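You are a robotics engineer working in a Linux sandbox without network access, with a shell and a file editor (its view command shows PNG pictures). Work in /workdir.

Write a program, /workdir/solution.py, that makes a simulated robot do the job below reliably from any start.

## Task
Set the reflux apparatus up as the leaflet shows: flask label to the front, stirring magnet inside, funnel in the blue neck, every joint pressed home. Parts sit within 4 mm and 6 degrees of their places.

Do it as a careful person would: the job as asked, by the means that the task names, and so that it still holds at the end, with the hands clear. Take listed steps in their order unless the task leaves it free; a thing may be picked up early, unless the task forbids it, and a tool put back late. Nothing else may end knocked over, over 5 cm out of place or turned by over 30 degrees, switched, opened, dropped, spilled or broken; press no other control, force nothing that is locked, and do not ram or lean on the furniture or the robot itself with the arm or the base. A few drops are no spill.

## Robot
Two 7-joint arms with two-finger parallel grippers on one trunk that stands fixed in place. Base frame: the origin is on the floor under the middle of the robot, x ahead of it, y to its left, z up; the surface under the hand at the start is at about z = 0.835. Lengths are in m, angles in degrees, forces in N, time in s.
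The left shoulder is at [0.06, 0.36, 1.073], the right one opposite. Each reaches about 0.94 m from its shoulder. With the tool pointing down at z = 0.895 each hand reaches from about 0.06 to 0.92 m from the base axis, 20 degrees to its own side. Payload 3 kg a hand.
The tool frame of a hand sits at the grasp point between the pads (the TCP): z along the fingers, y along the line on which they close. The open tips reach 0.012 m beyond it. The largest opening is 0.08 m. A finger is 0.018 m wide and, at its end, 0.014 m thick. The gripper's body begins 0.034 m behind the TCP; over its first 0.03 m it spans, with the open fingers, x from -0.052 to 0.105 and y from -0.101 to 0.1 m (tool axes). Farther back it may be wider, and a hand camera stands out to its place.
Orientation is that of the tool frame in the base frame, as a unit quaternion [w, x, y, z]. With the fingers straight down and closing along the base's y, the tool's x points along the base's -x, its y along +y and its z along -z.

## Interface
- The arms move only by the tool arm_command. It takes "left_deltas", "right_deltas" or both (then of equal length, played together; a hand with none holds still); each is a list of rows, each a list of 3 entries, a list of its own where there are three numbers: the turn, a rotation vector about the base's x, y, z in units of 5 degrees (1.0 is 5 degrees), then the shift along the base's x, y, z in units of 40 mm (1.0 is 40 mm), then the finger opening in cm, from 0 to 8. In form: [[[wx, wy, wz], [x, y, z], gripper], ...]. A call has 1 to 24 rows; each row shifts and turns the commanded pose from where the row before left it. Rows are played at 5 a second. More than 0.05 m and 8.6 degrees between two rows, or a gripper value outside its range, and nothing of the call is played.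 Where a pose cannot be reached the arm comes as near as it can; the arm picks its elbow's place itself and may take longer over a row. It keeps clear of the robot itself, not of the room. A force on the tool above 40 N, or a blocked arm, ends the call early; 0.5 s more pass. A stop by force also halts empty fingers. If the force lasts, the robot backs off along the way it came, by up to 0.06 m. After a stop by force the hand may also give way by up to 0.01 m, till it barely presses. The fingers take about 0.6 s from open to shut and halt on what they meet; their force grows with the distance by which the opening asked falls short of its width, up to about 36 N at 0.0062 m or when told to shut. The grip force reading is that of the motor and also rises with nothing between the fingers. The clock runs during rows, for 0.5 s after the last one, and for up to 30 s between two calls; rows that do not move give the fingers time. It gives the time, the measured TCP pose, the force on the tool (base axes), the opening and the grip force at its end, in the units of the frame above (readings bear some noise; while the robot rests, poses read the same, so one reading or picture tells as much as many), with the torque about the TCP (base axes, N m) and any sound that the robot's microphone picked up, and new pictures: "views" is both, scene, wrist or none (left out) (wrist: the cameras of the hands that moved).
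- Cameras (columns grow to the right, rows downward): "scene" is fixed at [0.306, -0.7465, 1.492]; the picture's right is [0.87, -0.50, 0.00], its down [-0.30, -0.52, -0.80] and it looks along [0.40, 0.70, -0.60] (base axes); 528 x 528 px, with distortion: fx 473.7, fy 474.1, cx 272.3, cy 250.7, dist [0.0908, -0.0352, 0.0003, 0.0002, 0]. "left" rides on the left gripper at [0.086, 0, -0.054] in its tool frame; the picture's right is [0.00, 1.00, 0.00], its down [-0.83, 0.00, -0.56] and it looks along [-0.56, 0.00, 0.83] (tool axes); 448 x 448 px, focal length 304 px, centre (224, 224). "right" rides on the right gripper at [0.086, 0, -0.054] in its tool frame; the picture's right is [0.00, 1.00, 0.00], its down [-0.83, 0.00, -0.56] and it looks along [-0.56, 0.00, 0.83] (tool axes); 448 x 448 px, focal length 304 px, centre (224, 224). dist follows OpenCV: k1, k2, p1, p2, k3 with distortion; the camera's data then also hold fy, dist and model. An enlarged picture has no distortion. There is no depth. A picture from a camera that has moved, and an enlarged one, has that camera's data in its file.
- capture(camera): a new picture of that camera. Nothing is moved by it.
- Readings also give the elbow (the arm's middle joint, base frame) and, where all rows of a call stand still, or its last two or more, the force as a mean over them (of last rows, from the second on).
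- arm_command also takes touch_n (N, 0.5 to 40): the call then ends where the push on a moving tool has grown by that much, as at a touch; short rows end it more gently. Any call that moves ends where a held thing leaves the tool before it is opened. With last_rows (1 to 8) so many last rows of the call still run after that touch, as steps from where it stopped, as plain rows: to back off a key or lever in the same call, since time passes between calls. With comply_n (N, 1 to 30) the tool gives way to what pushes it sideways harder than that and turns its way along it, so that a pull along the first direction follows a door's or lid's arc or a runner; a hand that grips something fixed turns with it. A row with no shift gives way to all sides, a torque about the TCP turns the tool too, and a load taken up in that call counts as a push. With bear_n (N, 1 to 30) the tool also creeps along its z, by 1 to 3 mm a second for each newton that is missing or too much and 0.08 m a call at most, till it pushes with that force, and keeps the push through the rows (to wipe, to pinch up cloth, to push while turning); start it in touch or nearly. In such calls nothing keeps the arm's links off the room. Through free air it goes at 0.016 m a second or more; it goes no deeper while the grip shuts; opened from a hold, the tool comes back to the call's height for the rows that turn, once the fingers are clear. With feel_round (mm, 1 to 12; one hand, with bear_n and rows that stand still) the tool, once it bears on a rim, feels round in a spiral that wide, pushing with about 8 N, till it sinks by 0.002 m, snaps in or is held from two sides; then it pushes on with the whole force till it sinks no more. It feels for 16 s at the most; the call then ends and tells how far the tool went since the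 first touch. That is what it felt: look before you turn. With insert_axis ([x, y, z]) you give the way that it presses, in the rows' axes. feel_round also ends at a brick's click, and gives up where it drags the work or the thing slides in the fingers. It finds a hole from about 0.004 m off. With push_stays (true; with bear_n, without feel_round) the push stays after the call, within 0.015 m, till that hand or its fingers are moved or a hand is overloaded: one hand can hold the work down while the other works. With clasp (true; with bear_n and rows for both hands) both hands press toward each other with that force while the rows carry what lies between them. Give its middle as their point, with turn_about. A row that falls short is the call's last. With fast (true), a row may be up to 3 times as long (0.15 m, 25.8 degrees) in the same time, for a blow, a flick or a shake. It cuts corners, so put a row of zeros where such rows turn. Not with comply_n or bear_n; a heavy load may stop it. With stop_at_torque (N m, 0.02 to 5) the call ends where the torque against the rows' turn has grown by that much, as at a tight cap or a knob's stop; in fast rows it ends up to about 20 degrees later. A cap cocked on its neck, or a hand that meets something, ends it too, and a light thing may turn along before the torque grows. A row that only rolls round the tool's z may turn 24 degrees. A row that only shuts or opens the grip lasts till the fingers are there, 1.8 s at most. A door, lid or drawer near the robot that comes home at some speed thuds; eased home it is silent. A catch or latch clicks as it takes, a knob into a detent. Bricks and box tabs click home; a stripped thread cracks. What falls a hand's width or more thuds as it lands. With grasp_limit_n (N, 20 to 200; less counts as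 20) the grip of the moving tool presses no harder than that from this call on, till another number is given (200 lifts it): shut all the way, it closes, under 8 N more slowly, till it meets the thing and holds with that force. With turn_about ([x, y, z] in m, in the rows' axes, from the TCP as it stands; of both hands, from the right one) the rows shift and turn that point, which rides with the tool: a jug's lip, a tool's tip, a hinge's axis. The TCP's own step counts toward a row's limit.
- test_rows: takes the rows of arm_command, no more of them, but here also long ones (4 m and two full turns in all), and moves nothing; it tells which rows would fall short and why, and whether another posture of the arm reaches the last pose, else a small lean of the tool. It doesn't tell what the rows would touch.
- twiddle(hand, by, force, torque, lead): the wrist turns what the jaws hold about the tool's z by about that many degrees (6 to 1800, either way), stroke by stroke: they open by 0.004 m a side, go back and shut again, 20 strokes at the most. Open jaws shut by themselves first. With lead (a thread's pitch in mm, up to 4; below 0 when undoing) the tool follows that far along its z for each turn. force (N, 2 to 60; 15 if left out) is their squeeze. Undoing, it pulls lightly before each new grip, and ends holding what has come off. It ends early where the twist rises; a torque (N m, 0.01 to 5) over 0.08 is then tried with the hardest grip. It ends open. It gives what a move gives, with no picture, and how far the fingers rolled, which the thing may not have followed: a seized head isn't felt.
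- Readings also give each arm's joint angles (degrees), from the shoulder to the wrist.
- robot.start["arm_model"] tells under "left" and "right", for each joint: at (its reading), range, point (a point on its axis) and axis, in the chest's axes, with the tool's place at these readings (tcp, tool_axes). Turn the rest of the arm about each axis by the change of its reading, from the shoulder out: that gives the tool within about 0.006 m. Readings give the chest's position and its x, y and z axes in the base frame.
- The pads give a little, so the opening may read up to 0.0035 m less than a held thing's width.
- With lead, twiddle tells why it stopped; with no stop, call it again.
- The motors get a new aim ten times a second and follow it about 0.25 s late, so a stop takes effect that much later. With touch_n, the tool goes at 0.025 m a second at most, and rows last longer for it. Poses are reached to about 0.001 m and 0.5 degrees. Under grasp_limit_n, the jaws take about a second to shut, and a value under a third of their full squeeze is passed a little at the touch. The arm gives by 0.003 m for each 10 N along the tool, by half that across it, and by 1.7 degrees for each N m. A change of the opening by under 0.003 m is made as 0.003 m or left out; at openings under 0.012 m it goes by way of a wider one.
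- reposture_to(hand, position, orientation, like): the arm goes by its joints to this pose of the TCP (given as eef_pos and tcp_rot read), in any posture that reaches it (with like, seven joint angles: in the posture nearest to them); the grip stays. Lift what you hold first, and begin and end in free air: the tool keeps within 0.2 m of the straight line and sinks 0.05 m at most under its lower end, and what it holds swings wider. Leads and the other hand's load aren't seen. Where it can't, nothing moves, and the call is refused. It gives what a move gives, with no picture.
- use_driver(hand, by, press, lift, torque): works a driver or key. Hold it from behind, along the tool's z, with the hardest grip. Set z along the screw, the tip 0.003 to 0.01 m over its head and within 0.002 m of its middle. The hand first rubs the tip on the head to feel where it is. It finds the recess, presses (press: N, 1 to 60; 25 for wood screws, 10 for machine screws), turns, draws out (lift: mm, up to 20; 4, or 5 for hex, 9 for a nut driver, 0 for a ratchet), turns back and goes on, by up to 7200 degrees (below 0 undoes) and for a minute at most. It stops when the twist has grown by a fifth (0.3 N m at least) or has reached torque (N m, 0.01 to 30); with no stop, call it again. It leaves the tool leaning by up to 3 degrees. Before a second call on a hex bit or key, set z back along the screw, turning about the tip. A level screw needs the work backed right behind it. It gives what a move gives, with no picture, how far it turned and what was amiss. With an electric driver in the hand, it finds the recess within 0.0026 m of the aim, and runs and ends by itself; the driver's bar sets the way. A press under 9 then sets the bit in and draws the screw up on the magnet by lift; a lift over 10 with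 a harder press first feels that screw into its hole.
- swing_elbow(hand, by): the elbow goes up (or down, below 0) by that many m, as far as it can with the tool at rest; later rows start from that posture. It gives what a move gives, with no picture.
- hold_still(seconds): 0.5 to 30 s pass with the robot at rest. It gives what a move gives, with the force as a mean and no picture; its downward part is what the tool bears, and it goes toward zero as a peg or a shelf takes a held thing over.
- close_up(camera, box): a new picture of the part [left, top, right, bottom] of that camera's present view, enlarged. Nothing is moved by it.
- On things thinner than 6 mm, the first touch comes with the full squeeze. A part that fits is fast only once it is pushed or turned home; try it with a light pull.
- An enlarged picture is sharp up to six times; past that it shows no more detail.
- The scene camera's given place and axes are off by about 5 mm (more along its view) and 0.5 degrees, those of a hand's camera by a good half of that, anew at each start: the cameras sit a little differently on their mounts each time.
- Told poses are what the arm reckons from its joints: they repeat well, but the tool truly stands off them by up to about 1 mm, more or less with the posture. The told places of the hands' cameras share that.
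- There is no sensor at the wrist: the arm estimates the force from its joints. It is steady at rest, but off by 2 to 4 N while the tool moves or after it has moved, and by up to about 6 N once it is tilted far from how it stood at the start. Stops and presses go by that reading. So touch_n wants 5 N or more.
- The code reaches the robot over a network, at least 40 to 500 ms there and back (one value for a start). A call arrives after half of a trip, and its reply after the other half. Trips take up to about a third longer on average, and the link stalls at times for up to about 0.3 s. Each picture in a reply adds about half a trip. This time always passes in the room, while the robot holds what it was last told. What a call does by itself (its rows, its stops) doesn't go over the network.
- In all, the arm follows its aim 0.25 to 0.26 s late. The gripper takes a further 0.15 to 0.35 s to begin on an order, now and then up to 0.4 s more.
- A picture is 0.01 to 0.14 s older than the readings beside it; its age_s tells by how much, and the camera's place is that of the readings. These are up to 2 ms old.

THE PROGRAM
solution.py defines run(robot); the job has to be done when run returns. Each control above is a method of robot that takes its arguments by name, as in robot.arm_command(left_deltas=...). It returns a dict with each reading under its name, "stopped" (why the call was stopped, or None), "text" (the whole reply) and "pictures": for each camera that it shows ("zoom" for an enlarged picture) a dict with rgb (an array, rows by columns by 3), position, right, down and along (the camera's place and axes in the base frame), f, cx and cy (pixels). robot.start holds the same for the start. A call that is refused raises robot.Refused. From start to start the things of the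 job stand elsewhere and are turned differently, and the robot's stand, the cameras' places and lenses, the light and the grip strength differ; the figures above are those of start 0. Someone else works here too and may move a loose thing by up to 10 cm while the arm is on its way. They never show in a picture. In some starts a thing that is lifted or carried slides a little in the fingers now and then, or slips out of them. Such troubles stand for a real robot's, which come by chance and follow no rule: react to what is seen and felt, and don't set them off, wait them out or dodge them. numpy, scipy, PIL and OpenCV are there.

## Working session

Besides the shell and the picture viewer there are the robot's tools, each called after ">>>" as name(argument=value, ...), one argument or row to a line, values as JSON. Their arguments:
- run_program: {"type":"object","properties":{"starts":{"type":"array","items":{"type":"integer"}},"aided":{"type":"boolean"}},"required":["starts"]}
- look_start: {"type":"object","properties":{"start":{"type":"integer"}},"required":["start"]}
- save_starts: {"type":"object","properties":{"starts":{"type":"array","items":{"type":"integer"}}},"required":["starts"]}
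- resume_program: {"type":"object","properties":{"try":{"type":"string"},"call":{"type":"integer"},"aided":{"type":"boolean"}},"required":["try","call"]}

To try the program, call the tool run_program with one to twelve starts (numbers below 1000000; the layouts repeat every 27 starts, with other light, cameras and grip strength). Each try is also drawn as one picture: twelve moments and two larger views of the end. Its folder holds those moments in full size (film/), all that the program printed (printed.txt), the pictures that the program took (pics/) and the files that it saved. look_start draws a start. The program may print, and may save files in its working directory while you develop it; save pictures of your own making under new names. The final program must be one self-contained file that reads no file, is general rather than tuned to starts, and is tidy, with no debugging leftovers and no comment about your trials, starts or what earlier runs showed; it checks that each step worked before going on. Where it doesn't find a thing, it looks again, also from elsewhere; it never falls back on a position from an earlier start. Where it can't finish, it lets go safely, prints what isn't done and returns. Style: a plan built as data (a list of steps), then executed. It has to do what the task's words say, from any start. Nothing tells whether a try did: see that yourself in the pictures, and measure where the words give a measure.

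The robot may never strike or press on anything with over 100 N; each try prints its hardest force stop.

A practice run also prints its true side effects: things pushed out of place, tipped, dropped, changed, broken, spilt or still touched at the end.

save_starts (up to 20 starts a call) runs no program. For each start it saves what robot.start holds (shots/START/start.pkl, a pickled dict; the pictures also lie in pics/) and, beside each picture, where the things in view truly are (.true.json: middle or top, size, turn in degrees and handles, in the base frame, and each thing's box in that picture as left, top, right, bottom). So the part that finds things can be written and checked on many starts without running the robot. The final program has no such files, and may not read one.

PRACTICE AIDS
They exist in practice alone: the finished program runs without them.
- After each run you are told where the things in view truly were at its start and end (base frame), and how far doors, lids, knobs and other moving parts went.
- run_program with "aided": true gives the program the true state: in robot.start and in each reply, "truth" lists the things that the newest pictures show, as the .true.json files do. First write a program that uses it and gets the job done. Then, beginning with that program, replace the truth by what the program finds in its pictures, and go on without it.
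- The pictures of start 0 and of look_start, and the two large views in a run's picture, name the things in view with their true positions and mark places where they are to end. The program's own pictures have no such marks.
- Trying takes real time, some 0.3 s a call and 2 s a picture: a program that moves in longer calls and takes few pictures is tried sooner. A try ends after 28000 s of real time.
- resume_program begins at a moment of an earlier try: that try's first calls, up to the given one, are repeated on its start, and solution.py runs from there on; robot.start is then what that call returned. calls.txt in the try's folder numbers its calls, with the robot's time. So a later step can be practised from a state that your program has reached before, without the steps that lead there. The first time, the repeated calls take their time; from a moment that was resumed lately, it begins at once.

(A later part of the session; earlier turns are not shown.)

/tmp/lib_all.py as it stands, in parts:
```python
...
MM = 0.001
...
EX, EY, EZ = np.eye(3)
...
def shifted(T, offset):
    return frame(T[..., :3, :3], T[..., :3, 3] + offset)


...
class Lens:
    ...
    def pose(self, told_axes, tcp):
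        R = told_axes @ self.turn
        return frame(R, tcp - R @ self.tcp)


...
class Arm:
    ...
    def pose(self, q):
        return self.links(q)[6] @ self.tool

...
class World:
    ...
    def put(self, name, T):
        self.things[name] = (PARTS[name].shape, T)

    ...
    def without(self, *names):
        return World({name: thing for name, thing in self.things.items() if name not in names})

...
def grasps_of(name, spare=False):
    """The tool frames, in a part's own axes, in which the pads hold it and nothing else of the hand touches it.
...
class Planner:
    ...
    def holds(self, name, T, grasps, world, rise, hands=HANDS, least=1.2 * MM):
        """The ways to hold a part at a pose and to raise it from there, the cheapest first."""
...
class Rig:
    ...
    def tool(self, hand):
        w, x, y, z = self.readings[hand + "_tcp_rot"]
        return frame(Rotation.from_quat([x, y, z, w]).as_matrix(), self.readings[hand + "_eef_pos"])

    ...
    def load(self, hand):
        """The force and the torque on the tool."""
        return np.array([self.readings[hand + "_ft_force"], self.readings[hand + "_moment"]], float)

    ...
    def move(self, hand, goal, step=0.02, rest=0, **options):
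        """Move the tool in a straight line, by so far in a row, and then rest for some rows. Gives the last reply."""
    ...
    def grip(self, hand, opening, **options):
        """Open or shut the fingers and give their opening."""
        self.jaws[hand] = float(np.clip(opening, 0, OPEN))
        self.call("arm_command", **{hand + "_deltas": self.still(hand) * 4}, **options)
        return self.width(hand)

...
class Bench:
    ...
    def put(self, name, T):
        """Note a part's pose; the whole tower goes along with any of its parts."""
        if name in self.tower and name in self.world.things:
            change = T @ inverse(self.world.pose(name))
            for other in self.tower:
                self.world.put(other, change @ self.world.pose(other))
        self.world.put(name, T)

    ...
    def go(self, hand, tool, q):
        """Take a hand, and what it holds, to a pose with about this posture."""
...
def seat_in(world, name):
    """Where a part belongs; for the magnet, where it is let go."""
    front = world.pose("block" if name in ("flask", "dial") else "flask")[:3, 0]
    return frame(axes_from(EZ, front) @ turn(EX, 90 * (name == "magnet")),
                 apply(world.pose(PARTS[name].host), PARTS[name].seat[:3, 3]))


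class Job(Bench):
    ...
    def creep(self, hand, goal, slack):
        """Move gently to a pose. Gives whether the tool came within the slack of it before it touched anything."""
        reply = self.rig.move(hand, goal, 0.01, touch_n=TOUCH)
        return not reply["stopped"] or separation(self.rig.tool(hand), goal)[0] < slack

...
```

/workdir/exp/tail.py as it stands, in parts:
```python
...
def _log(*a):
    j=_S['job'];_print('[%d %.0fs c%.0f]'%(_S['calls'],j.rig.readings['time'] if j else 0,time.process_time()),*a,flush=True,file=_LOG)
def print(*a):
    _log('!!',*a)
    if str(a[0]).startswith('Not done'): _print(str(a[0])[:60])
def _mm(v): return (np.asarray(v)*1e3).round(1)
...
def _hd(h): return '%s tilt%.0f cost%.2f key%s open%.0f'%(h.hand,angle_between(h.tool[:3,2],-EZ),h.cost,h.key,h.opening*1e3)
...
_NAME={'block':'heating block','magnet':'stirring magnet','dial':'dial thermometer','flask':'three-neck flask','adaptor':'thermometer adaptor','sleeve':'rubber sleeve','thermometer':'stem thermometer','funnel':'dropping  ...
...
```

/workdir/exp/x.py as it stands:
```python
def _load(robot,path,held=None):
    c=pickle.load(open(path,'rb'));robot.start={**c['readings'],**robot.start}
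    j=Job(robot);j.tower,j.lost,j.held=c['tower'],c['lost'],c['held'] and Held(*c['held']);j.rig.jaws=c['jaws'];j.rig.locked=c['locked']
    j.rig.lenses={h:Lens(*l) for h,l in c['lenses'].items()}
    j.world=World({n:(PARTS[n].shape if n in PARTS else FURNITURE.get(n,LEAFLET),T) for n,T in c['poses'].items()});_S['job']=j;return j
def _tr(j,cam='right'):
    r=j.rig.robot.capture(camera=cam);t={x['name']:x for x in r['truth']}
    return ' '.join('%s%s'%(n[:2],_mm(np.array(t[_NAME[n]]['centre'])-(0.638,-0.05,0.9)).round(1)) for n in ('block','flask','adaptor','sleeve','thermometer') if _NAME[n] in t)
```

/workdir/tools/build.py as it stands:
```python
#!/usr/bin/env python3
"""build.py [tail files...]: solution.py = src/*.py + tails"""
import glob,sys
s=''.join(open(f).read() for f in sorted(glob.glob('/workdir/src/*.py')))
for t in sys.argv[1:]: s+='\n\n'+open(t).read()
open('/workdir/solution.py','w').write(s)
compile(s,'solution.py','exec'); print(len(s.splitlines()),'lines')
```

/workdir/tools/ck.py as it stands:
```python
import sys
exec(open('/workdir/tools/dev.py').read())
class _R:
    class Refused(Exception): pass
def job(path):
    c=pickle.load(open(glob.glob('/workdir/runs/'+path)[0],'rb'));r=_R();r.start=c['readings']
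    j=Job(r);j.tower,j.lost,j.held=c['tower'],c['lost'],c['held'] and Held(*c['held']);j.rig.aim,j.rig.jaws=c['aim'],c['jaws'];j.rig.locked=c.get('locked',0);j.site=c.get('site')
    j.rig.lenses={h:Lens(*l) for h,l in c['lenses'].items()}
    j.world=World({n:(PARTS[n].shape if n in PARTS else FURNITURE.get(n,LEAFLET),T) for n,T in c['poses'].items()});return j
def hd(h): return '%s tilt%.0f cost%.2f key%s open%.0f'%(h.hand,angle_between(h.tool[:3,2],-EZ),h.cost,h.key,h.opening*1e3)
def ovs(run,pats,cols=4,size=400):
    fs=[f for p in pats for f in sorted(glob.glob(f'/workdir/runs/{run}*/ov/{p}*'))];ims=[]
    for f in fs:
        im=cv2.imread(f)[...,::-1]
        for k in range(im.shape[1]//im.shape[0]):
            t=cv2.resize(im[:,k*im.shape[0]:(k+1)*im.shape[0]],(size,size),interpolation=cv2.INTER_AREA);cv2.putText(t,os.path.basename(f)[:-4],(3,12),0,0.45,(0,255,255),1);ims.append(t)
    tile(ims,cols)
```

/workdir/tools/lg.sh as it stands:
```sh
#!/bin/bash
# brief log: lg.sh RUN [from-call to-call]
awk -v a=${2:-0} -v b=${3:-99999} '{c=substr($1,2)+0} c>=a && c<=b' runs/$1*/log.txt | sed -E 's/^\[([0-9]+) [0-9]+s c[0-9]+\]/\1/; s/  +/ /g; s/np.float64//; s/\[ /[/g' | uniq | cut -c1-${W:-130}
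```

```bash
cd /workdir && W=220 tools/lg.sh 020_start11
```

```text
0 start [0. 0. 0.] F [0. 0. 0.] M [0. 0. 0.] bl[-1. 19. -36.] fl[0. 20. 11.] ad[0. -18. 68.] sl[0. -18. 92.] th[0. -18. 61.]
1 dn [-0.1 -0.1 -0.1] F [0.3 0.5 2.6] M [0.03 -0.01 0.03] bl[-1. 19. -36.] fl[0. 20. 11.] ad[0. -18. 68.] sl[0. -18. 92.] th[0. -18. 61.]
2 up [-0.1 -0.2 -0.1] F [0.5 0.6 1.2] M [0.01 -0.04 0.04] bl[-1. 19. -36.] fl[0. 20. 11.] ad[0. -18. 68.] sl[0. -18. 92.] th[0. -18. 61.]
3 up [-0.2 0.2 1.1] F [0.7 0.4 -1.7] M [0.07 0.1 -0.06] bl[-1. 19. -36.] fl[0. 20. 11.] ad[0. -18. 68.] sl[0. -18. 92.] th[0. -18. 63.]
4 up [-0.3 -0.2 3.3] F [0.1 -0.8 -1.7] M [0.01 -0.13 0.02] bl[-1. 20. -36.] fl[0. 20. 11.] ad[0. -18. 68.] sl[0. -18. 92.] th[0. -18. 64.]
5 up [-0.2 -0.1 5.1] F [-0.8 0.1 -3.9] M [0.14 -0.21 -0.15] bl[-1. 20. -36.] fl[0. 20. 11.] ad[0. -18. 68.] sl[0. -18. 92.] th[0. -18. 66.]
6 up [0. -0.3 6.4] F [-0.6 -0.3 -2.8] M [0.25 -0.05 -0.12] bl[-1. 20. -36.] fl[0. 20. 11.] ad[0. -18. 68.] sl[0. -18. 92.] th[0. -18. 68.]
7 up [-0.1 -0.2 8.6] F [-1. -0.1 -3.8] M [0.09 -0.25 -0.17] bl[-1. 20. -36.] fl[0. 20. 11.] ad[0. -18. 68.] sl[0. -18. 92.] th[0. -18. 70.]
8 up [-0.2 -0.1 9.8] F [-0.5 1.2 -4. ] M [-0.17 -0.15 -0.1 ] bl[-1. 20. -36.] fl[0. 20. 11.] ad[0. -18. 68.] sl[0. -18. 92.] th[0. -18. 71.]
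9 up [-0.2 -0.1 11.2] F [-0.6 0.2 -3. ] M [0. -0.22 -0.02] bl[-1. 20. -36.] fl[0. 20. 11.] ad[0. -18. 68.] sl[0. -18. 92.] th[0. -18. 72.]
10 up [-0.1 0. 13. ] F [0.7 0.2 -1.7] M [0.09 0.06 -0.05] bl[-1. 20. -36.] fl[0. 20. 11.] ad[0. -18. 68.] sl[0. -18. 92.] th[0. -18. 74.]
11 up [0. -0.1 14.2] F [-0.1 -0.1 -2.9] M [0.15 0.01 -0.16] bl[-1. 20. -36.] fl[0. 20. 11.] ad[0. -18. 68.] sl[0. -18. 92.] th[0. -18. 76.]
12 up [-0.2 -0.1 15.4] F [0.1 0.3 -3.3] M [0.1 -0.1 -0.15] bl[-1. 20. -36.] fl[0. 20. 11.] ad[0. -18. 68.] sl[0. -18. 92.] th[0. -18. 77.]
13 up [-0.1 -0.2 17.4] F [-1. 0.4 -2.7] M [0.05 -0.14 -0.12] bl[-1. 20. -36.] fl[0. 20. 11.] ad[0. -18. 68.] sl[0. -18. 92.] th[0. -18. 79.]
14 up [-0.2 -0.1 18.6] F [-0.9 1.1 -1.6] M [-0.11 -0.12 -0.14] bl[-1. 20. -36.] fl[0. 20. 11.] ad[0. -18. 68.] sl[0. -18. 92.] th[0. -18. 80.]
15 up [0. 0. 20.6] F [-0.8 0.3 -2.1] M [0.01 -0.14 -0.07] bl[-1. 20. -36.] fl[0. 20. 11.] ad[0. -18. 68.] sl[0. -18. 92.] th[0. -18. 82.]
16 up [-0.2 -0.1 21.6] F [-0.5 0.3 -2.2] M [-0.06 -0.14 -0.01] bl[-1. 20. -36.] fl[0. 20. 11.] ad[0. -18. 68.] sl[0. -18. 92.] th[0. -18. 83.]
17 up [0. 0. 23.] F [-0.4 0. -3.1] M [-0.13 -0.11 0. ] bl[-1. 20. -36.] fl[0. 20. 11.] ad[0. -18. 68.] sl[0. -18. 92.] th[0. -18. 84.]
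```

```bash
cd /workdir && cat > exp/x1.py <<'EOF'
def run(robot):
    import glob
    j=_load(robot,sorted(glob.glob('/workdir/runs/019_start11/sub_4*.pkl'))[-1]);rig=j.rig;h='left'
    idle=rig.load(h);T0=rig.tool(h)
    def show(tag): _log(tag,_mm(rig.tool(h)[:3,3]-T0[:3,3]),'F',(rig.load(h)-idle)[0].round(1),'M',(rig.load(h)-idle)[1],_tr(j))
    show('start')
    for cyc in range(2):
      for k in range(16):
        r=rig.move(h,shifted(rig.aim[h],-2*MM*EZ),0.006,rest=2);show('dn')
        if 'snap' in str(r.get('heard')) or (rig.load(h)-idle)[0,2]>25: break
      for k in range(24):
        rig.move(h,shifted(rig.aim[h],2*MM*EZ),0.006,rest=2);show('up')
        if rig.tool(h)[2,3]-T0[2,3]>3*MM: break
EOF
python3 tools/build.py exp/tail.py exp/x.py exp/x1.py
```

```text
2749 lines
```

>>> resume_program(
  try="runs/019_start11",
  call=516,
  aided=true,
)

```text
start 11: the program ran to its end; ended at 932 s after 73 calls; force stops 0; side effects: rfx thermometer is still touched; picture: runs/021_start11/film.png
truly, at the start (base frame, m): heating block middle [0.644, -0.056, 0.864], turned -175.0 degrees; stirring magnet middle [0.625, -0.39, 0.868], turned -90.0 degrees; dial thermometer middle [0.586, 0.139, 0.852], turned -137.0 degrees; three-neck flask middle [0.722, 0.175, 0.902], turned -62.0 degrees; thermometer adaptor middle [0.699, 0.055, 0.845], turned 61.0 degrees; rubber sleeve middle [0.62, -0.309, 0.872], turned -77.0 degrees; stem thermometer middle [0.776, 0.301, 0.925], turned -90.0 degrees; dropping funnel middle [0.733, -0.21, 0.917], turned -90.0 degrees; funnel stopper middle [0.677, -0.226, 0.847], turned 105.0 degrees; coil condenser middle [0.823, 0.0, 0.848], turned 36.0 degrees; drying tube middle [0.824, -0.36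, 0.847], turned 134.0 degrees; vented bung middle [0.827, -0.311, 0.845], turned 1.0 degrees; bench balance tare key middle [0.703, 0.521, 0.939], slid to -0.0 (shut 0.0, open 0.002); bench balance middle [0.83, 0.605, 0.918], turned -90.0 degrees
truly, at the end (base frame, m): heating block middle [0.636, -0.031, 0.864], turned -90.0 degrees; stirring magnet middle [0.646, -0.011, 0.852], turned 159.0 degrees; dial thermometer middle [0.581, -0.082, 0.886], turned 96.0 degrees; three-neck flask middle [0.638, -0.03, 0.912], turned -90.0 degrees; thermometer adaptor middle [0.638, -0.068, 0.972], turned -129.0 degrees; rubber sleeve middle [0.639, -0.068, 0.997], turned -142.0 degrees; stem thermometer middle [0.638, -0.068, 0.965], turned -145.0 degrees; dropping funnel middle [0.733, -0.21, 0.917], turned -90.0 degrees; funnel stopper middle [0.677, -0.226, 0.847], turned 105.0 degrees; coil condenser middle [0.823, 0.0, 0.848], turned 36.0 degrees; drying tube middle [0.824, -0.36, 0.847], turned 134.0 degrees; vented bung middle [0.827, -0.311, 0.845], turned 1.0 degrees; spares drawer middle [0.741, -0.104, 0.68], slid to 0.0 (shut 0.0, open 0.35); leaflet middle [1.027, -0.226, 0.968], turned -91.0 degrees
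truly, parts that move: bench balance tare key slides from 0 (shut) to 2 (open) mm: -0 at the start, -0 to -0 on the way, -0 at the end; spares drawer slides from 0 (shut) to 350 (open) mm: 0 at the start, 0 to 0 on the way, 0 at the end
```

```bash
cd /workdir && W=220 tools/lg.sh 021_start11 | sed -E 's/\. / /g; s/\.\]/]/g'
```

```text
0 start [0 0 0] F [0 0 0] M [0 0 0] bl[-1 19 -36] fl[0 20 11] ad[0 -18 68] sl[0 -18 92] th[0 -18 61]
1 dn [-0.1 -0.1 -0.1] F [0.4 0.6 2.6] M [0.03 -0.03 0.03] bl[-1 19 -36] fl[0 20 11] ad[0 -18 68] sl[0 -18 92] th[0 -18 61]
2 dn [0 -0.3 -0.2] F [0.2 1.2 6.1] M [0.02 -0.01 0.03] bl[-1 19 -36] fl[0 19 11] ad[0 -19 68] sl[0 -19 92] th[0 -18 61]
3 dn [0.1 -0.5 -0.2] F [-0.1 1.9 9.6] M [0.04 0 0.03] bl[-1 19 -36] fl[0 19 11] ad[0 -19 68] sl[0 -19 92] th[0 -19 61]
4 dn [0.1 -0.9 -0.3] F [-0.4 2.6 13.4] M [0.05 0.01 0.01] bl[-1 19 -36] fl[0 19 11] ad[0 -19 68] sl[0 -19 92] th[0 -19 61]
5 HEARD snap, pop
5 dn [0 -1.6 -1.6] F [-1.3 0.1 13.7] M [0.08 0.01 0.06] bl[-1 19 -36] fl[0 19 11] ad[0 -19 68] sl[0 -19 92] th[0 -19 60]
6 up [0 -1.8 -1.6] F [-1 0.5 10.5] M [0.07 -0.03 0.06] bl[-1 19 -36] fl[0 19 11] ad[0 -19 67] sl[0 -20 92] th[0 -19 60]
7 up [0.2 -1.6 -1.5] F [-1 -0.1 6.9] M [0.09 -0.04 0.03] bl[-1 19 -36] fl[0 19 11] ad[0 -19 68] sl[0 -19 92] th[0 -19 60]
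8 up [0 -0.7 -1.7] F [-1.1 -0.5 3.6] M [0.02 -0.1 0.06] bl[-1 19 -36] fl[0 19 11] ad[0 -19 68] sl[0 -19 92] th[0 -19 60]
9 up [0.1 -0.4 -1.6] F [-0.9 -0.3 0.2] M [-0.03 -0.13 0.05] bl[-1 19 -36] fl[0 20 11] ad[0 -18 68] sl[0 -18 92] th[0 -18 60]
10 up [0.3 -0.2 -1.5] F [-0.2 0.4 -4.1] M [-0.03 -0.13 0.05] bl[-1 19 -36] fl[0 19 11] ad[0 -18 68] sl[0 -18 92] th[0 -18 60]
11 up [0.4 -0.3 0.2] F [0.5 -0.2 -5.4] M [0.23 -0.09 -0.04] bl[-1 19 -36] fl[0 19 12] ad[0 -18 69] sl[1 -18 94] th[0 -18 62]
12 up [0.8 -0.3 2.4] F [-0.3 1.8 -4.8] M [-0.33 -0.09 -0.25] bl[-1 19 -36] fl[0 19 14] ad[1 -19 72] sl[1 -19 96] th[0 -19 64]
13 up [-0.1 -0.2 4.7] F [-0.4 1 -5.5] M [-0.15 -0.09 0 ] bl[-1 19 -36] fl[-1 19 16] ad[0 -18 74] sl[0 -18 98] th[0 -18 66]
14 dn [0.2 0 2.4] F [-1.1 0.3 -4.5] M [-0.22 -0.09 0.04] bl[-1 19 -36] fl[0 19 14] ad[0 -19 72] sl[0 -18 96] th[0 -19 64]
15 dn [0.5 0.1 0.3] F [-0.6 0.1 -3.7] M [0.04 -0.13 0.14] bl[-2 19 -36] fl[0 19 12] ad[0 -18 70] sl[0 -18 94] th[0 -18 62]
16 dn [0.3 -0.3 -0.3] F [-0.3 -0.5 -0.8] M [-0.08 -0.1 0.17] bl[-2 19 -36] fl[0 20 12] ad[0 -18 69] sl[0 -18 94] th[0 -18 61]
17 dn [0.3 -0.5 -0.5] F [-0.5 -0.3 2.5] M [-0.04 -0.12 0.18] bl[-2 19 -36] fl[0 20 12] ad[0 -19 69] sl[0 -19 93] th[0 -19 61]
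18 dn [0.6 -0.6 -0.6] F [-1 0.1 5.9] M [-0.22 -0.2 0.04] bl[-2 19 -36] fl[1 20 12] ad[1 -19 69] sl[1 -19 93] th[0 -19 61]
19 dn [0.6 -0.9 -0.6] F [-0.3 -0.2 8.8] M [-0.05 -0.18 0 ] bl[-2 19 -36] fl[0 19 12] ad[1 -19 69] sl[1 -19 93] th[0 -19 61]
20 dn [0.2 -1.5 -0.9] F [0.3 -0.4 12.2] M [0.03 -0.1 -0.06] bl[-2 19 -36] fl[0 19 12] ad[0 -19 68] sl[0 -19 93] th[0 -19 60]
21 HEARD pop
21 dn [0.3 -2.2 -1.5] F [0.3 -1.9 14.5] M [-0.1 -0.15 -0.01] bl[-2 19 -36] fl[0 19 11] ad[0 -20 68] sl[0 -20 92] th[0 -20 60]
22 dn [0.2 -2.5 -1.8] F [-0.2 -2.6 19.5] M [0.1 -0.09 0.19] bl[-2 19 -36] fl[0 18 11] ad[0 -20 67] sl[0 -20 92] th[0 -20 60]
23 dn [-0.6 -3.1 -1.9] F [0 -3.1 21.8] M [0.2 -0.06 0.12] bl[-2 19 -36] fl[0 18 11] ad[0 -21 67] sl[0 -21 92] th[0 -21 60]
24 dn [-0.5 -2.8 -2 ] F [0.1 -2.4 24.6] M [0.07 -0.08 0.03] bl[-2 19 -36] fl[0 18 11] ad[0 -20 67] sl[0 -21 92] th[0 -21 59]
25 dn [-0.2 -3.5 -2 ] F [-0.3 -1.7 27.6] M [0.04 -0.05 0.05] bl[-2 19 -36] fl[0 18 11] ad[0 -21 67] sl[0 -21 92] th[0 -21 59]
26 up [-0.5 -3.4 -2 ] F [0.1 -0.9 24.1] M [-0.02 -0.15 0.01] bl[-2 19 -36] fl[0 18 11] ad[0 -21 67] sl[0 -21 92] th[0 -21 59]
27 up [-0.5 -2.9 -2 ] F [0.9 -0.2 20.2] M [-0.13 0.04 0 ] bl[-2 19 -36] fl[0 18 11] ad[0 -21 67] sl[0 -21 92] th[0 -21 60]
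28 up [-0.3 -2.6 -2 ] F [0.5 -0.9 16.2] M [0 0.1 0.01] bl[-2 19 -36] fl[0 18 11] ad[0 -20 67] sl[0 -20 92] th[0 -20 60]
29 up [-0.1 -2.1 -2 ] F [0.5 -1.1 13 ] M [-0.07 -0.07 0.07] bl[-2 19 -36] fl[0 19 11] ad[0 -20 67] sl[0 -20 92] th[0 -20 60]
30 up [0.4 -1.6 -1.6] F [0.3 -0.4 9.7] M [-0.11 -0.06 0.08] bl[-2 19 -36] fl[0 19 12] ad[0 -19 68] sl[1 -20 93] th[0 -19 60]
31 up [0.3 -1 -1.2] F [0.8 1.6 5.7] M [-0.09 -0.03 -0.03] bl[-2 19 -36] fl[0 19 12] ad[0 -19 68] sl[0 -19 93] th[0 -19 60]
32 up [0.7 -0.5 -1 ] F [-0.2 1.7 3.7] M [-0.19 -0.08 -0.04] bl[-2 19 -36] fl[0 19 12] ad[1 -18 68] sl[1 -18 93] th[1 -18 61]
33 up [0.5 -0.6 -0.6] F [-0.7 1.1 0.8] M [-0.04 -0.19 -0.02] bl[-2 19 -36] fl[0 20 12] ad[0 -18 69] sl[1 -18 93] th[0 -18 61]
34 up [0.7 -0.3 -0.4] F [-0.9 1.2 -2.3] M [0.01 -0.2 -0.11] bl[-2 19 -36] fl[0 20 12] ad[0 -18 69] sl[1 -18 93] th[0 -18 61]
35 up [0.5 -0.1 1.1] F [-0.7 0.2 -3.6] M [-0.02 -0.2 -0.05] bl[-2 19 -36] fl[0 20 12] ad[0 -18 71] sl[0 -18 95] th[0 -18 63]
36 up [0.4 -0.4 3 ] F [0.2 0.1 -4.1] M [0.04 -0.19 -0.04] bl[-2 19 -36] fl[0 20 12] ad[0 -18 72] sl[1 -18 97] th[0 -18 65]
```

```bash
cd /workdir && cat >> exp/x.py <<'EOF'
def _tr(j,cam='right'):
    r=j.rig.robot.capture(camera=cam);t={x['name']:x for x in r['truth']}
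    return ' '.join('%s%d,%d,%d'%(n[:2],*(_mm(np.array(t[_NAME[n]]['centre'])-(0.638,-0.05,0.9)).round())) for n in ('flask','adaptor','sleeve','thermometer') if _NAME[n] in t)
EOF
cat > exp/x1.py <<'EOF'
def run(robot):
    import glob
    j=_load(robot,sorted(glob.glob('/workdir/runs/019_start11/sub_4*.pkl'))[-1]);rig=j.rig;h='left'
    idle=rig.load(h);T0=rig.tool(h)
    def show(tag,tr=0): _log(tag,_mm(rig.tool(h)[:3,3]-T0[:3,3]),'F',(rig.load(h)-idle)[0].round(1),'M',(rig.load(h)-idle)[1][:2],_tr(j) if tr else '')
    def step(d,tag,tr=0):
        r=rig.move(h,shifted(rig.aim[h],np.multiply(d,MM)),0.006,rest=2);show(tag,tr);return str(r.get('heard'))
    def press(by):
      for k in range(16):
        if 'snap' in step((0,by,-2),'dn') or (rig.load(h)-idle)[0,2]>25: return k+1
      return 16
    n=press(0.3)
    for k in range(2): step((0,-0.3*n/2,n+0.5),'up',1)
    for k in range(16):
        if 'pop' in step((0.4,0,0),'side'): break
    step((-0.4*(k+1),0,0),'back',1)
    n=press(0.3)
    for k in range(2): step((0,-0.3*n/2,n),'up',1)
    for k in range(3): step((0,0,2),'up',1)
EOF
python3 tools/build.py exp/tail.py exp/x.py exp/x1.py
```

```text
2758 lines
```

>>> resume_program(
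  try="runs/019_start11",
  call=516,
  aided=true,
)

```text
start 11: the program ran to its end; ended at 920 s after 46 calls; force stops 0; side effects: rfx thermometer is still touched; picture: runs/022_start11/film.png
truly, at the start (base frame, m): heating block middle [0.644, -0.056, 0.864], turned -175.0 degrees; stirring magnet middle [0.625, -0.39, 0.868], turned -90.0 degrees; dial thermometer middle [0.586, 0.139, 0.852], turned -137.0 degrees; three-neck flask middle [0.722, 0.175, 0.902], turned -62.0 degrees; thermometer adaptor middle [0.699, 0.055, 0.845], turned 61.0 degrees; rubber sleeve middle [0.62, -0.309, 0.872], turned -77.0 degrees; stem thermometer middle [0.776, 0.301, 0.925], turned -90.0 degrees; dropping funnel middle [0.733, -0.21, 0.917], turned -90.0 degrees; funnel stopper middle [0.677, -0.226, 0.847], turned 105.0 degrees; coil condenser middle [0.823, 0.0, 0.848], turned 36.0 degrees; drying tube middle [0.824, -0.36, 0.847], turned 134.0 degrees; vented bung middle [0.827, -0.311, 0.845], turned 1.0 degrees; bench balance tare key middle [0.703, 0.521, 0.939], slid to -0.0 (shut 0.0, open 0.002); bench balance middle [0.83, 0.605, 0.918], turned -90.0 degrees
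truly, at the end (base frame, m): heating block middle [0.637, -0.03, 0.864], turned -90.0 degrees; stirring magnet middle [0.646, -0.011, 0.851], turned 160.0 degrees; dial thermometer middle [0.581, -0.082, 0.886], turned 96.0 degrees; three-neck flask middle [0.638, -0.03, 0.91], turned -89.0 degrees; thermometer adaptor middle [0.638, -0.068, 0.976], turned -129.0 degrees; rubber sleeve middle [0.638, -0.068, 1.0], turned -142.0 degrees; stem thermometer middle [0.638, -0.068, 0.968], turned -146.0 degrees; dropping funnel middle [0.733, -0.21, 0.917], turned -90.0 degrees; funnel stopper middle [0.677, -0.226, 0.847], turned 105.0 degrees; coil condenser middle [0.823, 0.0, 0.848], turned 36.0 degrees; drying tube middle [0.824, -0.36, 0.847], turned 134.0 degrees; vented bung middle [0.827, -0.311, 0.845], turned 1.0 degrees; spares drawer middle [0.741, -0.104, 0.68], slid to 0.0 (shut 0.0, open 0.35); leaflet middle [1.027, -0.226, 0.968], turned -91.0 degrees
truly, parts that move: bench balance tare key slides from 0 (shut) to 2 (open) mm: -0 at the start, -0 to -0 on the way, -0 at the end; spares drawer slides from 0 (shut) to 350 (open) mm: 0 at the start, 0 to 0 on the way, 0 at the end
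```

```bash
cd /workdir && W=220 tools/lg.sh 022_start11 | sed -E 's/\. / /g; s/\.\]/]/g'
```

```text
1 dn [-0.1 -0.1 -0.1] F [0.3 0.6 2.7] M [0.03 -0.02] 
2 dn [0 -0.1 -0.2] F [-0.1 0 6 ] M [0.01 0.02] 
3 dn [0 -0.1 -0.2] F [-0.5 0.4 9.4] M [0 -0.01] 
4 dn [0.1 -0.3 -0.3] F [-0.4 0.9 12.9] M [0.04 0.03] 
5 HEARD snap, pop
5 dn [-0.2 -0.6 -1.7] F [-1.4 0.2 14.7] M [-0.09 0.05] 
6 up [-0.1 -0.4 -1.7] F [-1.3 0 6.2] M [0 0] fl0,19,11 ad0,-19,68 sl0,-19,92 th0,-19,60
7 up [0.1 -0.4 0.2] F [-1.8 1.2 -4 ] M [0.03 -0.25] fl0,19,12 ad0,-18,69 sl0,-18,94 th0,-18,61
8 side [0.2 -0.5 -0.2] F [-2.5 0.9 -3 ] M [-0.03 -0.24] 
9 side [1 -0.7 -0.2] F [-3.2 0.4 -2.6] M [-0.06 -0.33] 
10 side [1 -0.7 -0.2] F [-3.2 0.5 -2.5] M [-0.08 -0.34] 
11 side [1 -0.7 -0.3] F [-3.2 0.4 -2.6] M [-0.06 -0.34] 
12 side [1.9 -0.3 0 ] F [-2.8 0.5 -1.6] M [-0.15 -0.25] 
13 side [1.9 -0.3 0 ] F [-2.6 0.6 -1.8] M [-0.16 -0.28] 
14 side [2.7 -0.6 0.2] F [-3.1 0.2 -1.2] M [-0.1 -0.16] 
15 side [2.8 -0.6 0.2] F [-3.1 0.1 -1.1] M [-0.07 -0.18] 
16 side [3.4 -0.2 0.2] F [-3.2 -0.6 -1.8] M [-0.16 -0.18] 
17 side [3.4 -0.3 0.2] F [-3 -0.4 -2.2] M [-0.16 -0.23] 
18 side [4.3 -0.6 0.2] F [-2 -0.1 -1.8] M [-0.13 -0.08] 
19 side [4.3 -0.6 0.1] F [-1.8 -0.2 -1.9] M [-0.09 -0.12] 
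20 side [5.1 -0.2 0.1] F [-1.6 -0.3 -1 ] M [-0.17 0.09] 
21 side [5.2 -0.2 0.1] F [-1.5 -0.4 -1.3] M [-0.12 0.05] 
22 side [5.9 -0.4 0.2] F [-1.4 -0.6 -1.8] M [-0.12 -0.09] 
23 side [5.9 -0.4 0.1] F [-1.3 -0.6 -1.9] M [-0.08 -0.1 ] 
24 back [0 -0.3 -0.1] F [1.2 0.4 -1.4] M [0.14 -0.16] fl0,19,12 ad0,-18,69 sl0,-18,94 th0,-18,61
25 dn [0 -0.5 -0.3] F [0.7 -0.6 1.3] M [0.19 -0.14] 
26 dn [0.1 -0.4 -0.4] F [0 -1.2 4.9] M [0.16 -0.11] 
27 dn [0.1 -0.5 -0.5] F [-0.1 -1.3 8.2] M [0.21 -0.1 ] 
28 dn [-0.4 -0.5 -0.6] F [0.2 -2.3 13.2] M [0.04 -0.27] 
29 HEARD pop
29 dn [-0.2 -0.5 -0.9] F [-0.5 -1.9 14.6] M [0.13 -0.2 ] 
30 dn [-0.1 -0.2 -1.7] F [0.1 1.7 17.3] M [-0.06 0.21] 
31 dn [-0.1 0.4 -1.9] F [0.8 -0.1 20.4] M [-0.03 0.1 ] 
32 dn [0 -0.1 -1.9] F [-0.6 -1.1 24.3] M [0.12 0.07] 
33 dn [-0.2 0.3 -1.9] F [0.8 -1.7 27 ] M [0.19 0.01] 
34 up [0.1 -0.6 -1.8] F [-0.3 -0.1 10.8] M [0.11 -0.17] fl0,20,11 ad0,-18,67 sl0,-18,92 th0,-18,60
35 up [0.2 -0.2 -0.1] F [0.7 -0.2 -3.6] M [0.05 -0.03] fl0,20,10 ad0,-18,69 sl0,-18,94 th0,-18,61
36 up [0.3 -0.5 2.2] F [0.8 0.2 -3.6] M [0.15 -0.04] fl0,20,10 ad0,-18,71 sl0,-18,96 th0,-18,64
37 up [0.3 -0.6 4 ] F [1.1 0.8 -4.2] M [0 0] fl0,20,10 ad0,-18,73 sl0,-18,98 th0,-18,66
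38 up [0.3 -0.6 6.1] F [-0.8 0.9 -4 ] M [-0.11 -0.16] fl0,20,10 ad0,-18,76 sl0,-18,100 th0,-18,68
```

```bash
cd /workdir && cat > exp/x0.py <<'EOF'
def _setup(robot):
    global j,rig,h,idle,T0
    import glob
    j=_load(robot,sorted(glob.glob('/workdir/runs/019_start11/sub_4*.pkl'))[-1]);rig=j.rig;h='left'
    idle=rig.load(h);T0=rig.tool(h)
def show(tag,tr=0): _log(tag,_mm(rig.tool(h)[:3,3]-T0[:3,3]),'F',(rig.load(h)-idle)[0].round(1),'M',(rig.load(h)-idle)[1][:2],_tr(j) if tr else '')
def step(d,tag,tr=0):
    r=rig.move(h,shifted(rig.aim[h],np.multiply(d,MM)),0.006,rest=2);show(tag,tr);return str(r.get('heard'))
def press(by=0,dz=2,n=24):
    for k in range(n):
        if 'snap' in step((0,by,-dz),'dn') or (rig.load(h)-idle)[0,2]>25: return k+1
    return n
EOF
cat > exp/x1.py <<'EOF'
def run(robot):
    _setup(robot)
    _log(_mm(j.held.grasp[:3,3]),j.held.grasp[:3,2])
    _log(rig.grip(h,0.0085));show('open',1)
    n=press(0)
    for k in range(2): step((0,0,6),'up',1)
EOF
python3 tools/build.py exp/tail.py exp/x.py exp/x0.py exp/x1.py
```

```text
2759 lines
```

>>> resume_program(
  try="runs/019_start11",
  call=516,
  aided=true,
)

```text
start 11: the program ran to its end; ended at 876 s after 13 calls; force stops 0; side effects: none; picture: runs/023_start11/film.png
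truly, at the start (base frame, m): heating block middle [0.644, -0.056, 0.864], turned -175.0 degrees; stirring magnet middle [0.625, -0.39, 0.868], turned -90.0 degrees; dial thermometer middle [0.586, 0.139, 0.852], turned -137.0 degrees; three-neck flask middle [0.722, 0.175, 0.902], turned -62.0 degrees; thermometer adaptor middle [0.699, 0.055, 0.845], turned 61.0 degrees; rubber sleeve middle [0.62, -0.309, 0.872], turned -77.0 degrees; stem thermometer middle [0.776, 0.301, 0.925], turned -90.0 degrees; dropping funnel middle [0.733, -0.21, 0.917], turned -90.0 degrees; funnel stopper middle [0.677, -0.226, 0.847], turned 105.0 degrees; coil condenser middle [0.823, 0.0, 0.848], turned 36.0 degrees; drying tube middle [0.824, -0.36, 0.847], turned 134.0 degrees; vented bung middle [0.827, -0.311, 0.845], turned 1.0 degrees; bench balance tare key middle [0.703, 0.521, 0.939], slid to -0.0 (shut 0.0, open 0.002); bench balance middle [0.83, 0.605, 0.918], turned -90.0 degrees
truly, at the end (base frame, m): heating block middle [0.637, -0.031, 0.864], turned -90.0 degrees; stirring magnet middle [0.647, -0.011, 0.851], turned 158.0 degrees; dial thermometer middle [0.581, -0.082, 0.886], turned 96.0 degrees; three-neck flask middle [0.638, -0.03, 0.91], turned -91.0 degrees; thermometer adaptor middle [0.638, -0.068, 0.967], turned -130.0 degrees; rubber sleeve middle [0.638, -0.068, 0.992], turned -142.0 degrees; stem thermometer middle [0.638, -0.068, 0.96], turned -145.0 degrees; dropping funnel middle [0.733, -0.21, 0.917], turned -90.0 degrees; funnel stopper middle [0.677, -0.226, 0.847], turned 105.0 degrees; coil condenser middle [0.823, 0.0, 0.848], turned 36.0 degrees; drying tube middle [0.824, -0.36, 0.847], turned 134.0 degrees; vented bung middle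 [0.827, -0.311, 0.845], turned 1.0 degrees; spares drawer middle [0.741, -0.104, 0.68], slid to 0.0 (shut 0.0, open 0.35); leaflet middle [1.027, -0.226, 0.968], turned -91.0 degrees
truly, parts that move: bench balance tare key slides from 0 (shut) to 2 (open) mm: -0 at the start, -0 to -0 on the way, -0 at the end; spares drawer slides from 0 (shut) to 350 (open) mm: 0 at the start, 0 to 0 on the way, 0 at the end
```

```bash
cd /workdir && W=220 tools/lg.sh 023_start11 | sed -E 's/\. / /g; s/\.\]/]/g'
```

```text
0 [0.4 1.2 154.4] [-0.09 -0.25 -0.96]
1 0.0088
1 open [-0.1 0.1 -1.1] F [-0.2 0.9 -1.4] M [-0.03 -0.09] fl0,20,11 ad0,-18,68 sl0,-18,92 th0,-18,61
2 dn [0.1 0.1 -2.6] F [-0.6 1.1 -0.5] M [-0.12 -0.22] 
3 dn [0.1 -0.1 -2.9] F [-0.6 1.5 2.7] M [-0.13 -0.19] 
4 dn [0.1 -0.4 -3.1] F [-0.7 1.8 6 ] M [-0.1 -0.18] 
5 dn [0 -0.8 -3.1] F [-1.2 1.3 9.5] M [-0.13 -0.19] 
6 dn [0.1 -0.8 -3.2] F [-1.4 1.7 11.2] M [-0.12 -0.17] 
7 dn [0.1 -0.9 -3.4] F [-1.7 2.3 14.5] M [-0.14 -0.15] 
8 HEARD snap, pop
8 dn [0 -1.9 -4.8] F [-1.7 0.3 16.7] M [-0.22 -0.17] 
9 up [-0.1 -1.3 -4.4] F [-1.6 0.5 5.6] M [-0.18 -0.25] fl0,19,11 ad0,-19,67 sl0,-19,92 th0,-19,60
10 up [0.2 0 -3.1] F [-1.6 1.3 -2.3] M [-0.17 -0.25] fl0,20,10 ad0,-18,67 sl0,-18,92 th0,-18,60
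```

```bash
cd /workdir && cat > exp/x1.py <<'EOF'
def run(robot):
    global h,idle,T0
    _setup(robot)
    rig.grip(h,0.0085)
    n=press(0)
    for k in range(2): step((0,0,6),'up',1)
    j.held=None;j.world.put('thermometer',seat_in(j.world,'thermometer'));rig.grip(h,0.03);rig.move(h,shifted(rig.aim[h],0.07*EZ))
    hs=j.planner.holds('flask',j.world.pose('flask'),grasps_of('flask'),j.world.without('block'),0.005,['left'])
    hs=[x for x in hs if abs(x.grasp[1,3])<0.012];hold=hs[0];_log(len(hs),_hd(hold))
    rig.grip(h,hold.opening);j.go(h,shifted(hold.tool,hold.away),hold.q);j.creep(h,hold.tool,0);rig.move(h,hold.tool,rest=2)
    idle=rig.load(h);T0=rig.tool(h);rig.grip(h,0);show('gripped',1)
    n=press(0,3)
    step((0,0,3*n),'up',1)
    for k in range(3): step((0,0,2),'up',1)
    n=press(0,3)
    step((0,0,3*n-6),'up',1)
EOF
python3 tools/build.py exp/tail.py exp/x.py exp/x0.py exp/x1.py
```

```text
2769 lines
```

>>> resume_program(
  try="runs/019_start11",
  call=516,
  aided=true,
)

```text
start 11: the program ran to its end; ended at 948 s after 59 calls; force stops 1, the hardest at 40 N; side effects: rfx flask is still touched; picture: runs/024_start11/film.png
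truly, at the start (base frame, m): heating block middle [0.644, -0.056, 0.864], turned -175.0 degrees; stirring magnet middle [0.625, -0.39, 0.868], turned -90.0 degrees; dial thermometer middle [0.586, 0.139, 0.852], turned -137.0 degrees; three-neck flask middle [0.722, 0.175, 0.902], turned -62.0 degrees; thermometer adaptor middle [0.699, 0.055, 0.845], turned 61.0 degrees; rubber sleeve middle [0.62, -0.309, 0.872], turned -77.0 degrees; stem thermometer middle [0.776, 0.301, 0.925], turned -90.0 degrees; dropping funnel middle [0.733, -0.21, 0.917], turned -90.0 degrees; funnel stopper middle [0.677, -0.226, 0.847], turned 105.0 degrees; coil condenser middle [0.823, 0.0, 0.848], turned 36.0 degrees; drying tube middle [0.824, -0.36, 0.847], turned 134.0 degrees; vented bung middle [0.827, -0.311, 0.845], turned 1.0 degrees; bench balance tare key middle [0.703, 0.521, 0.939], slid to -0.0 (shut 0.0, open 0.002); bench balance middle [0.83, 0.605, 0.918], turned -90.0 degrees
truly, at the end (base frame, m): heating block middle [0.638, -0.03, 0.884], turned -90.0 degrees; stirring magnet middle [0.649, -0.011, 0.871], turned 158.0 degrees; dial thermometer middle [0.583, -0.082, 0.906], turned 96.0 degrees; three-neck flask middle [0.64, -0.03, 0.931], turned -91.0 degrees; thermometer adaptor middle [0.639, -0.069, 0.988], turned -130.0 degrees; rubber sleeve middle [0.639, -0.069, 1.012], turned -143.0 degrees; stem thermometer middle [0.639, -0.069, 0.98], turned -145.0 degrees; dropping funnel middle [0.733, -0.21, 0.917], turned -90.0 degrees; funnel stopper middle [0.677, -0.226, 0.847], turned 105.0 degrees; coil condenser middle [0.823, 0.0, 0.848], turned 36.0 degrees; drying tube middle [0.824, -0.36, 0.847], turned 134.0 degrees; vented bung middle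 [0.827, -0.311, 0.845], turned 1.0 degrees; spares drawer middle [0.741, -0.104, 0.68], slid to 0.0 (shut 0.0, open 0.35); leaflet middle [1.027, -0.226, 0.968], turned -91.0 degrees
truly, parts that move: bench balance tare key slides from 0 (shut) to 2 (open) mm: -0 at the start, -0 to -0 on the way, -0 at the end; spares drawer slides from 0 (shut) to 350 (open) mm: 0 at the start, 0 to 0 on the way, 0 at the end
```

```bash
cd /workdir && W=220 tools/lg.sh 024_start11 7 999 | sed -E 's/\. / /g; s/\.\]/]/g'
```

```text
7 dn [0.1 -0.9 -3.4] F [-1.1 1.7 13.6] M [-0.13 0.05] 
8 HEARD snap, pop
8 dn [0 -2 -4.8] F [0 -1.1 16.3] M [-0.09 0.11] 
9 up [0 -1.3 -4.4] F [-1.7 1 5.8] M [-0.15 -0.25] fl0,19,11 ad0,-19,67 sl0,-19,92 th0,-19,60
10 up [0.2 0 -2.8] F [0 0.2 -3.7] M [-0.06 -0.08] fl0,20,10 ad0,-18,67 sl0,-18,92 th0,-18,60
12 79 left tilt15 cost0.17 key(False, 48, (255.0)) open50
26 gripped [0.2 0.3 -0.1] F [0.8 -1.9 -0.9] M [0.09 0.15] fl0,20,10 ad0,-18,67 sl0,-18,92 th0,-18,60
27 dn [0.3 0.2 -0.1] F [-0.4 -1.1 4.2] M [0.16 0.22] 
28 dn [0.3 0.2 -0.1] F [-1.8 -0.4 9.1] M [0.2 0.28] 
29 dn [0.5 0.1 -0.1] F [-2.6 -0.1 13.7] M [0.23 0.35] 
30 dn [1 0 0.1] F [-3.2 0.9 18.4] M [0.18 0.45] 
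31 HEARD snap
31 dn [0.9 0 0 ] F [-3.9 0.9 22.5] M [0.11 0.45] 
32 up [0.6 0.4 0.1] F [0.6 -0.3 -2.3] M [-0.09 0.18] fl0,19,11 ad0,-19,68 sl0,-19,92 th0,-19,60
33 up [0.6 0.4 0.1] F [1 0.1 -7.5] M [-0.05 0.16] fl0,19,11 ad0,-19,68 sl0,-19,92 th0,-19,60
34 up [0.6 0.1 0.2] F [1.6 -0.3 -13.5] M [0.04 0.19] fl0,19,11 ad0,-19,68 sl0,-19,92 th0,-19,60
35 up [0.4 -0.8 1.2] F [-0.3 -1.1 -14.6] M [0.17 0.15] fl0,19,12 ad0,-19,69 sl0,-19,93 th0,-19,61
36 dn [1 0.2 0 ] F [0.6 -1.5 -12.6] M [0.1 0.04] 
37 dn [1 0.2 0 ] F [2.7 -2.4 -2.1] M [0.11 0.14] 
38 dn [1 0.2 0 ] F [2.2 -2.4 0.6] M [0.16 0.15] 
39 dn [1 0.2 0 ] F [0.5 -1.9 5.7] M [0.22 0.25] 
40 dn [1 0.2 0 ] F [-0.6 -1.5 10.5] M [0.24 0.29] 
41 dn [1 0.2 0 ] F [-2.5 -0.7 15.4] M [0.24 0.33] 
42 dn [1 0.2 -0.1] F [-4.7 0.2 20.4] M [0.21 0.31] 
43 dn [1.3 -0.1 -1.8] F [-5.8 1.1 22.9] M [0.41 0.28] 
44 STOP arm_command stopped in row 2 (left hand): the force on the tool passed its limit at 40 N (the readings
44 dn [1.2 -0.2 -2.6] F [-2.8 -0.7 -2 ] M [0.2 0.25] 
45 dn [1.2 -0.2 -2.6] F [-1.6 -1.2 1.3] M [0.17 0.25] 
46 dn [1.2 -0.2 -2.6] F [-3 -0.8 6.2] M [0.22 0.33] 
47 dn [1.3 -0.2 -2.6] F [-4.5 0.1 11.2] M [0.26 0.38] 
48 dn [1.3 -0.2 -2.6] F [-6.1 0.8 16.4] M [0.29 0.42] 
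49 dn [1.3 -0.2 -2.6] F [-7.6 1.5 21.3] M [0.33 0.51] 
50 dn [1.3 -0.2 -2.6] F [-9.1 2.2 26.2] M [0.35 0.54] 
51 up [2 0.3 17.5] F [-1.7 -2.1 -14.6] M [0.22 -0.12] fl2,20,31 ad1,-19,88 sl1,-19,112 th1,-19,80
```

```bash
cd /workdir && cat > exp/x1.py <<'EOF'
def run(robot):
    global h,idle,T0
    _setup(robot)
    rig.grip(h,0.0085)
    for k in range(2): step((0,0,-2),'dn')
    for k in range(3): step((0,0.8,-2),'dn')
    n=press(0.1,0.5)
    for k in range(2): step((0,-1.2,6),'up',1)
EOF
python3 tools/build.py exp/tail.py exp/x.py exp/x0.py exp/x1.py
cat > /tmp/q.py <<'EOF'
exec(open('/workdir/tools/ck.py').read())
for run,ck in (('019_start5','ck_867'),('019_start5','ck_1110'),('019_start11','ck_633')):
    j=job(run+'/'+ck+'.pkl');print(j.tower)
    for name in j.tower[1:]:
        if name in ('magnet','dial'): continue
        hs=j.planner.holds(name,j.world.pose(name),grasps_of(name),j.world.without('block','magnet'),0)
        if name=='flask': hs=[x for x in hs if abs(x.grasp[1,3])<0.012]
        print(name,len(hs),hs and hd(hs[0]))
EOF
OMP_NUM_THREADS=1 python3 -W ignore /tmp/q.py
```

```text
2761 lines
['block', 'flask', 'dial', 'magnet', 'adaptor', 'sleeve', 'thermometer', 'funnel']
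flask 0 []
adaptor 109 right tilt45 cost0.55 key(False, 60, 0) open41
sleeve 328 left tilt75 cost0.42 key(False, 72, 0) open40
thermometer 707 right tilt15 cost0.03 key(False, 6, 0) open26
funnel 919 left tilt60 cost0.13 key(False, 24, np.float64(330.0)) open50
['block', 'flask', 'dial', 'magnet', 'adaptor', 'sleeve', 'thermometer', 'funnel', 'stopper', 'condenser', 'drying tube']
flask 0 []
adaptor 230 right tilt60 cost0.54 key(False, 21, 0) open41
sleeve 292 right tilt90 cost0.41 key(False, 78, 0) open40
thermometer 409 right tilt45 cost0.09 key(False, 63, 0) open26
funnel 228 left tilt75 cost0.17 key(False, 27, np.float64(255.0)) open50
stopper 496 left tilt75 cost0.33 key(False, 117, 0) open43
condenser 328 right tilt75 cost0.56 key(False, 120, np.float64(45.0)) open50
drying tube 1109 right tilt60 cost0.13 key(False, 21, 0) open44
['block', 'flask', 'dial', 'magnet', 'adaptor', 'sleeve', 'thermometer', 'funnel']
flask 0 []
adaptor 328 right tilt45 cost0.54 key(False, 60, 0) open41
sleeve 594 right tilt90 cost0.41 key(False, 78, 0) open40
thermometer 1259 left tilt0 cost0.00 key(False, 45, 0) open26
funnel 1410 right tilt0 cost0.12 key(False, 90, np.float64(30.0)) open40
```

>>> resume_program(
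  try="runs/019_start11",
  call=516,
  aided=true,
)

```text
start 11: the program ran to its end; ended at 880 s after 15 calls; force stops 0; side effects: none; picture: runs/025_start11/film.png
truly, at the start (base frame, m): heating block middle [0.644, -0.056, 0.864], turned -175.0 degrees; stirring magnet middle [0.625, -0.39, 0.868], turned -90.0 degrees; dial thermometer middle [0.586, 0.139, 0.852], turned -137.0 degrees; three-neck flask middle [0.722, 0.175, 0.902], turned -62.0 degrees; thermometer adaptor middle [0.699, 0.055, 0.845], turned 61.0 degrees; rubber sleeve middle [0.62, -0.309, 0.872], turned -77.0 degrees; stem thermometer middle [0.776, 0.301, 0.925], turned -90.0 degrees; dropping funnel middle [0.733, -0.21, 0.917], turned -90.0 degrees; funnel stopper middle [0.677, -0.226, 0.847], turned 105.0 degrees; coil condenser middle [0.823, 0.0, 0.848], turned 36.0 degrees; drying tube middle [0.824, -0.36, 0.847], turned 134.0 degrees; vented bung middle [0.827, -0.311, 0.845], turned 1.0 degrees; bench balance tare key middle [0.703, 0.521, 0.939], slid to -0.0 (shut 0.0, open 0.002); bench balance middle [0.83, 0.605, 0.918], turned -90.0 degrees
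truly, at the end (base frame, m): heating block middle [0.637, -0.03, 0.864], turned -90.0 degrees; stirring magnet middle [0.647, -0.011, 0.851], turned 158.0 degrees; dial thermometer middle [0.581, -0.082, 0.886], turned 96.0 degrees; three-neck flask middle [0.638, -0.03, 0.911], turned -91.0 degrees; thermometer adaptor middle [0.638, -0.068, 0.968], turned -130.0 degrees; rubber sleeve middle [0.638, -0.068, 0.992], turned -142.0 degrees; stem thermometer middle [0.638, -0.068, 0.96], turned -146.0 degrees; dropping funnel middle [0.733, -0.21, 0.917], turned -90.0 degrees; funnel stopper middle [0.677, -0.226, 0.847], turned 105.0 degrees; coil condenser middle [0.823, 0.0, 0.848], turned 36.0 degrees; drying tube middle [0.824, -0.36, 0.847], turned 134.0 degrees; vented bung middle [0.827, -0.311, 0.845], turned 1.0 degrees; spares drawer middle [0.741, -0.104, 0.68], slid to 0.0 (shut 0.0, open 0.35); leaflet middle [1.027, -0.226, 0.968], turned -91.0 degrees
truly, parts that move: bench balance tare key slides from 0 (shut) to 2 (open) mm: -0 at the start, -0 to -0 on the way, -0 at the end; spares drawer slides from 0 (shut) to 350 (open) mm: 0 at the start, 0 to 0 on the way, 0 at the end
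```

```bash
cd /workdir && W=220 tools/lg.sh 025_start11 | sed -E 's/\. / /g; s/\.\]/]/g'
```

```text
2 dn [0.1 0.1 -2.6] F [0.2 0.7 -1.8] M [-0.11 -0.03] 
3 dn [0.1 -0.2 -2.9] F [0 1 1.6] M [-0.11 -0.03] 
4 dn [0.3 -0.1 -3.2] F [-0.7 0.3 5 ] M [-0.07 -0.06] 
5 dn [0.3 -0.1 -3.2] F [-0.7 0.3 6.8] M [-0.08 -0.06] 
6 dn [-0.4 0.4 -3.3] F [-0.7 -0.2 9.5] M [-0.17 -0.13] 
7 dn [-0.3 0.5 -3.4] F [-1.5 0 11.3] M [-0.16 -0.1 ] 
8 dn [-0.2 0.5 -3.3] F [-1.4 -0.2 11.3] M [-0.16 -0.09] 
9 dn [-0.1 0.4 -3.5] F [-1.7 0.1 13 ] M [-0.16 -0.09] 
10 dn [-0.1 0.4 -3.4] F [-1.5 0 13.1] M [-0.19 -0.09] 
11 HEARD snap
11 dn [-0.2 0.3 -4.3] F [-0.4 -1.4 13.6] M [-0.15 -0.19] 
12 up [0 0.3 -4.1] F [-2.2 0.6 4 ] M [-0.15 -0.25] fl0,20,11 ad0,-18,68 sl0,-18,92 th0,-18,60
13 up [-0.1 1.1 -1.4] F [-0.3 0.4 -2.3] M [0.04 -0.08] fl0,20,11 ad0,-18,68 sl0,-18,92 th0,-18,60
```

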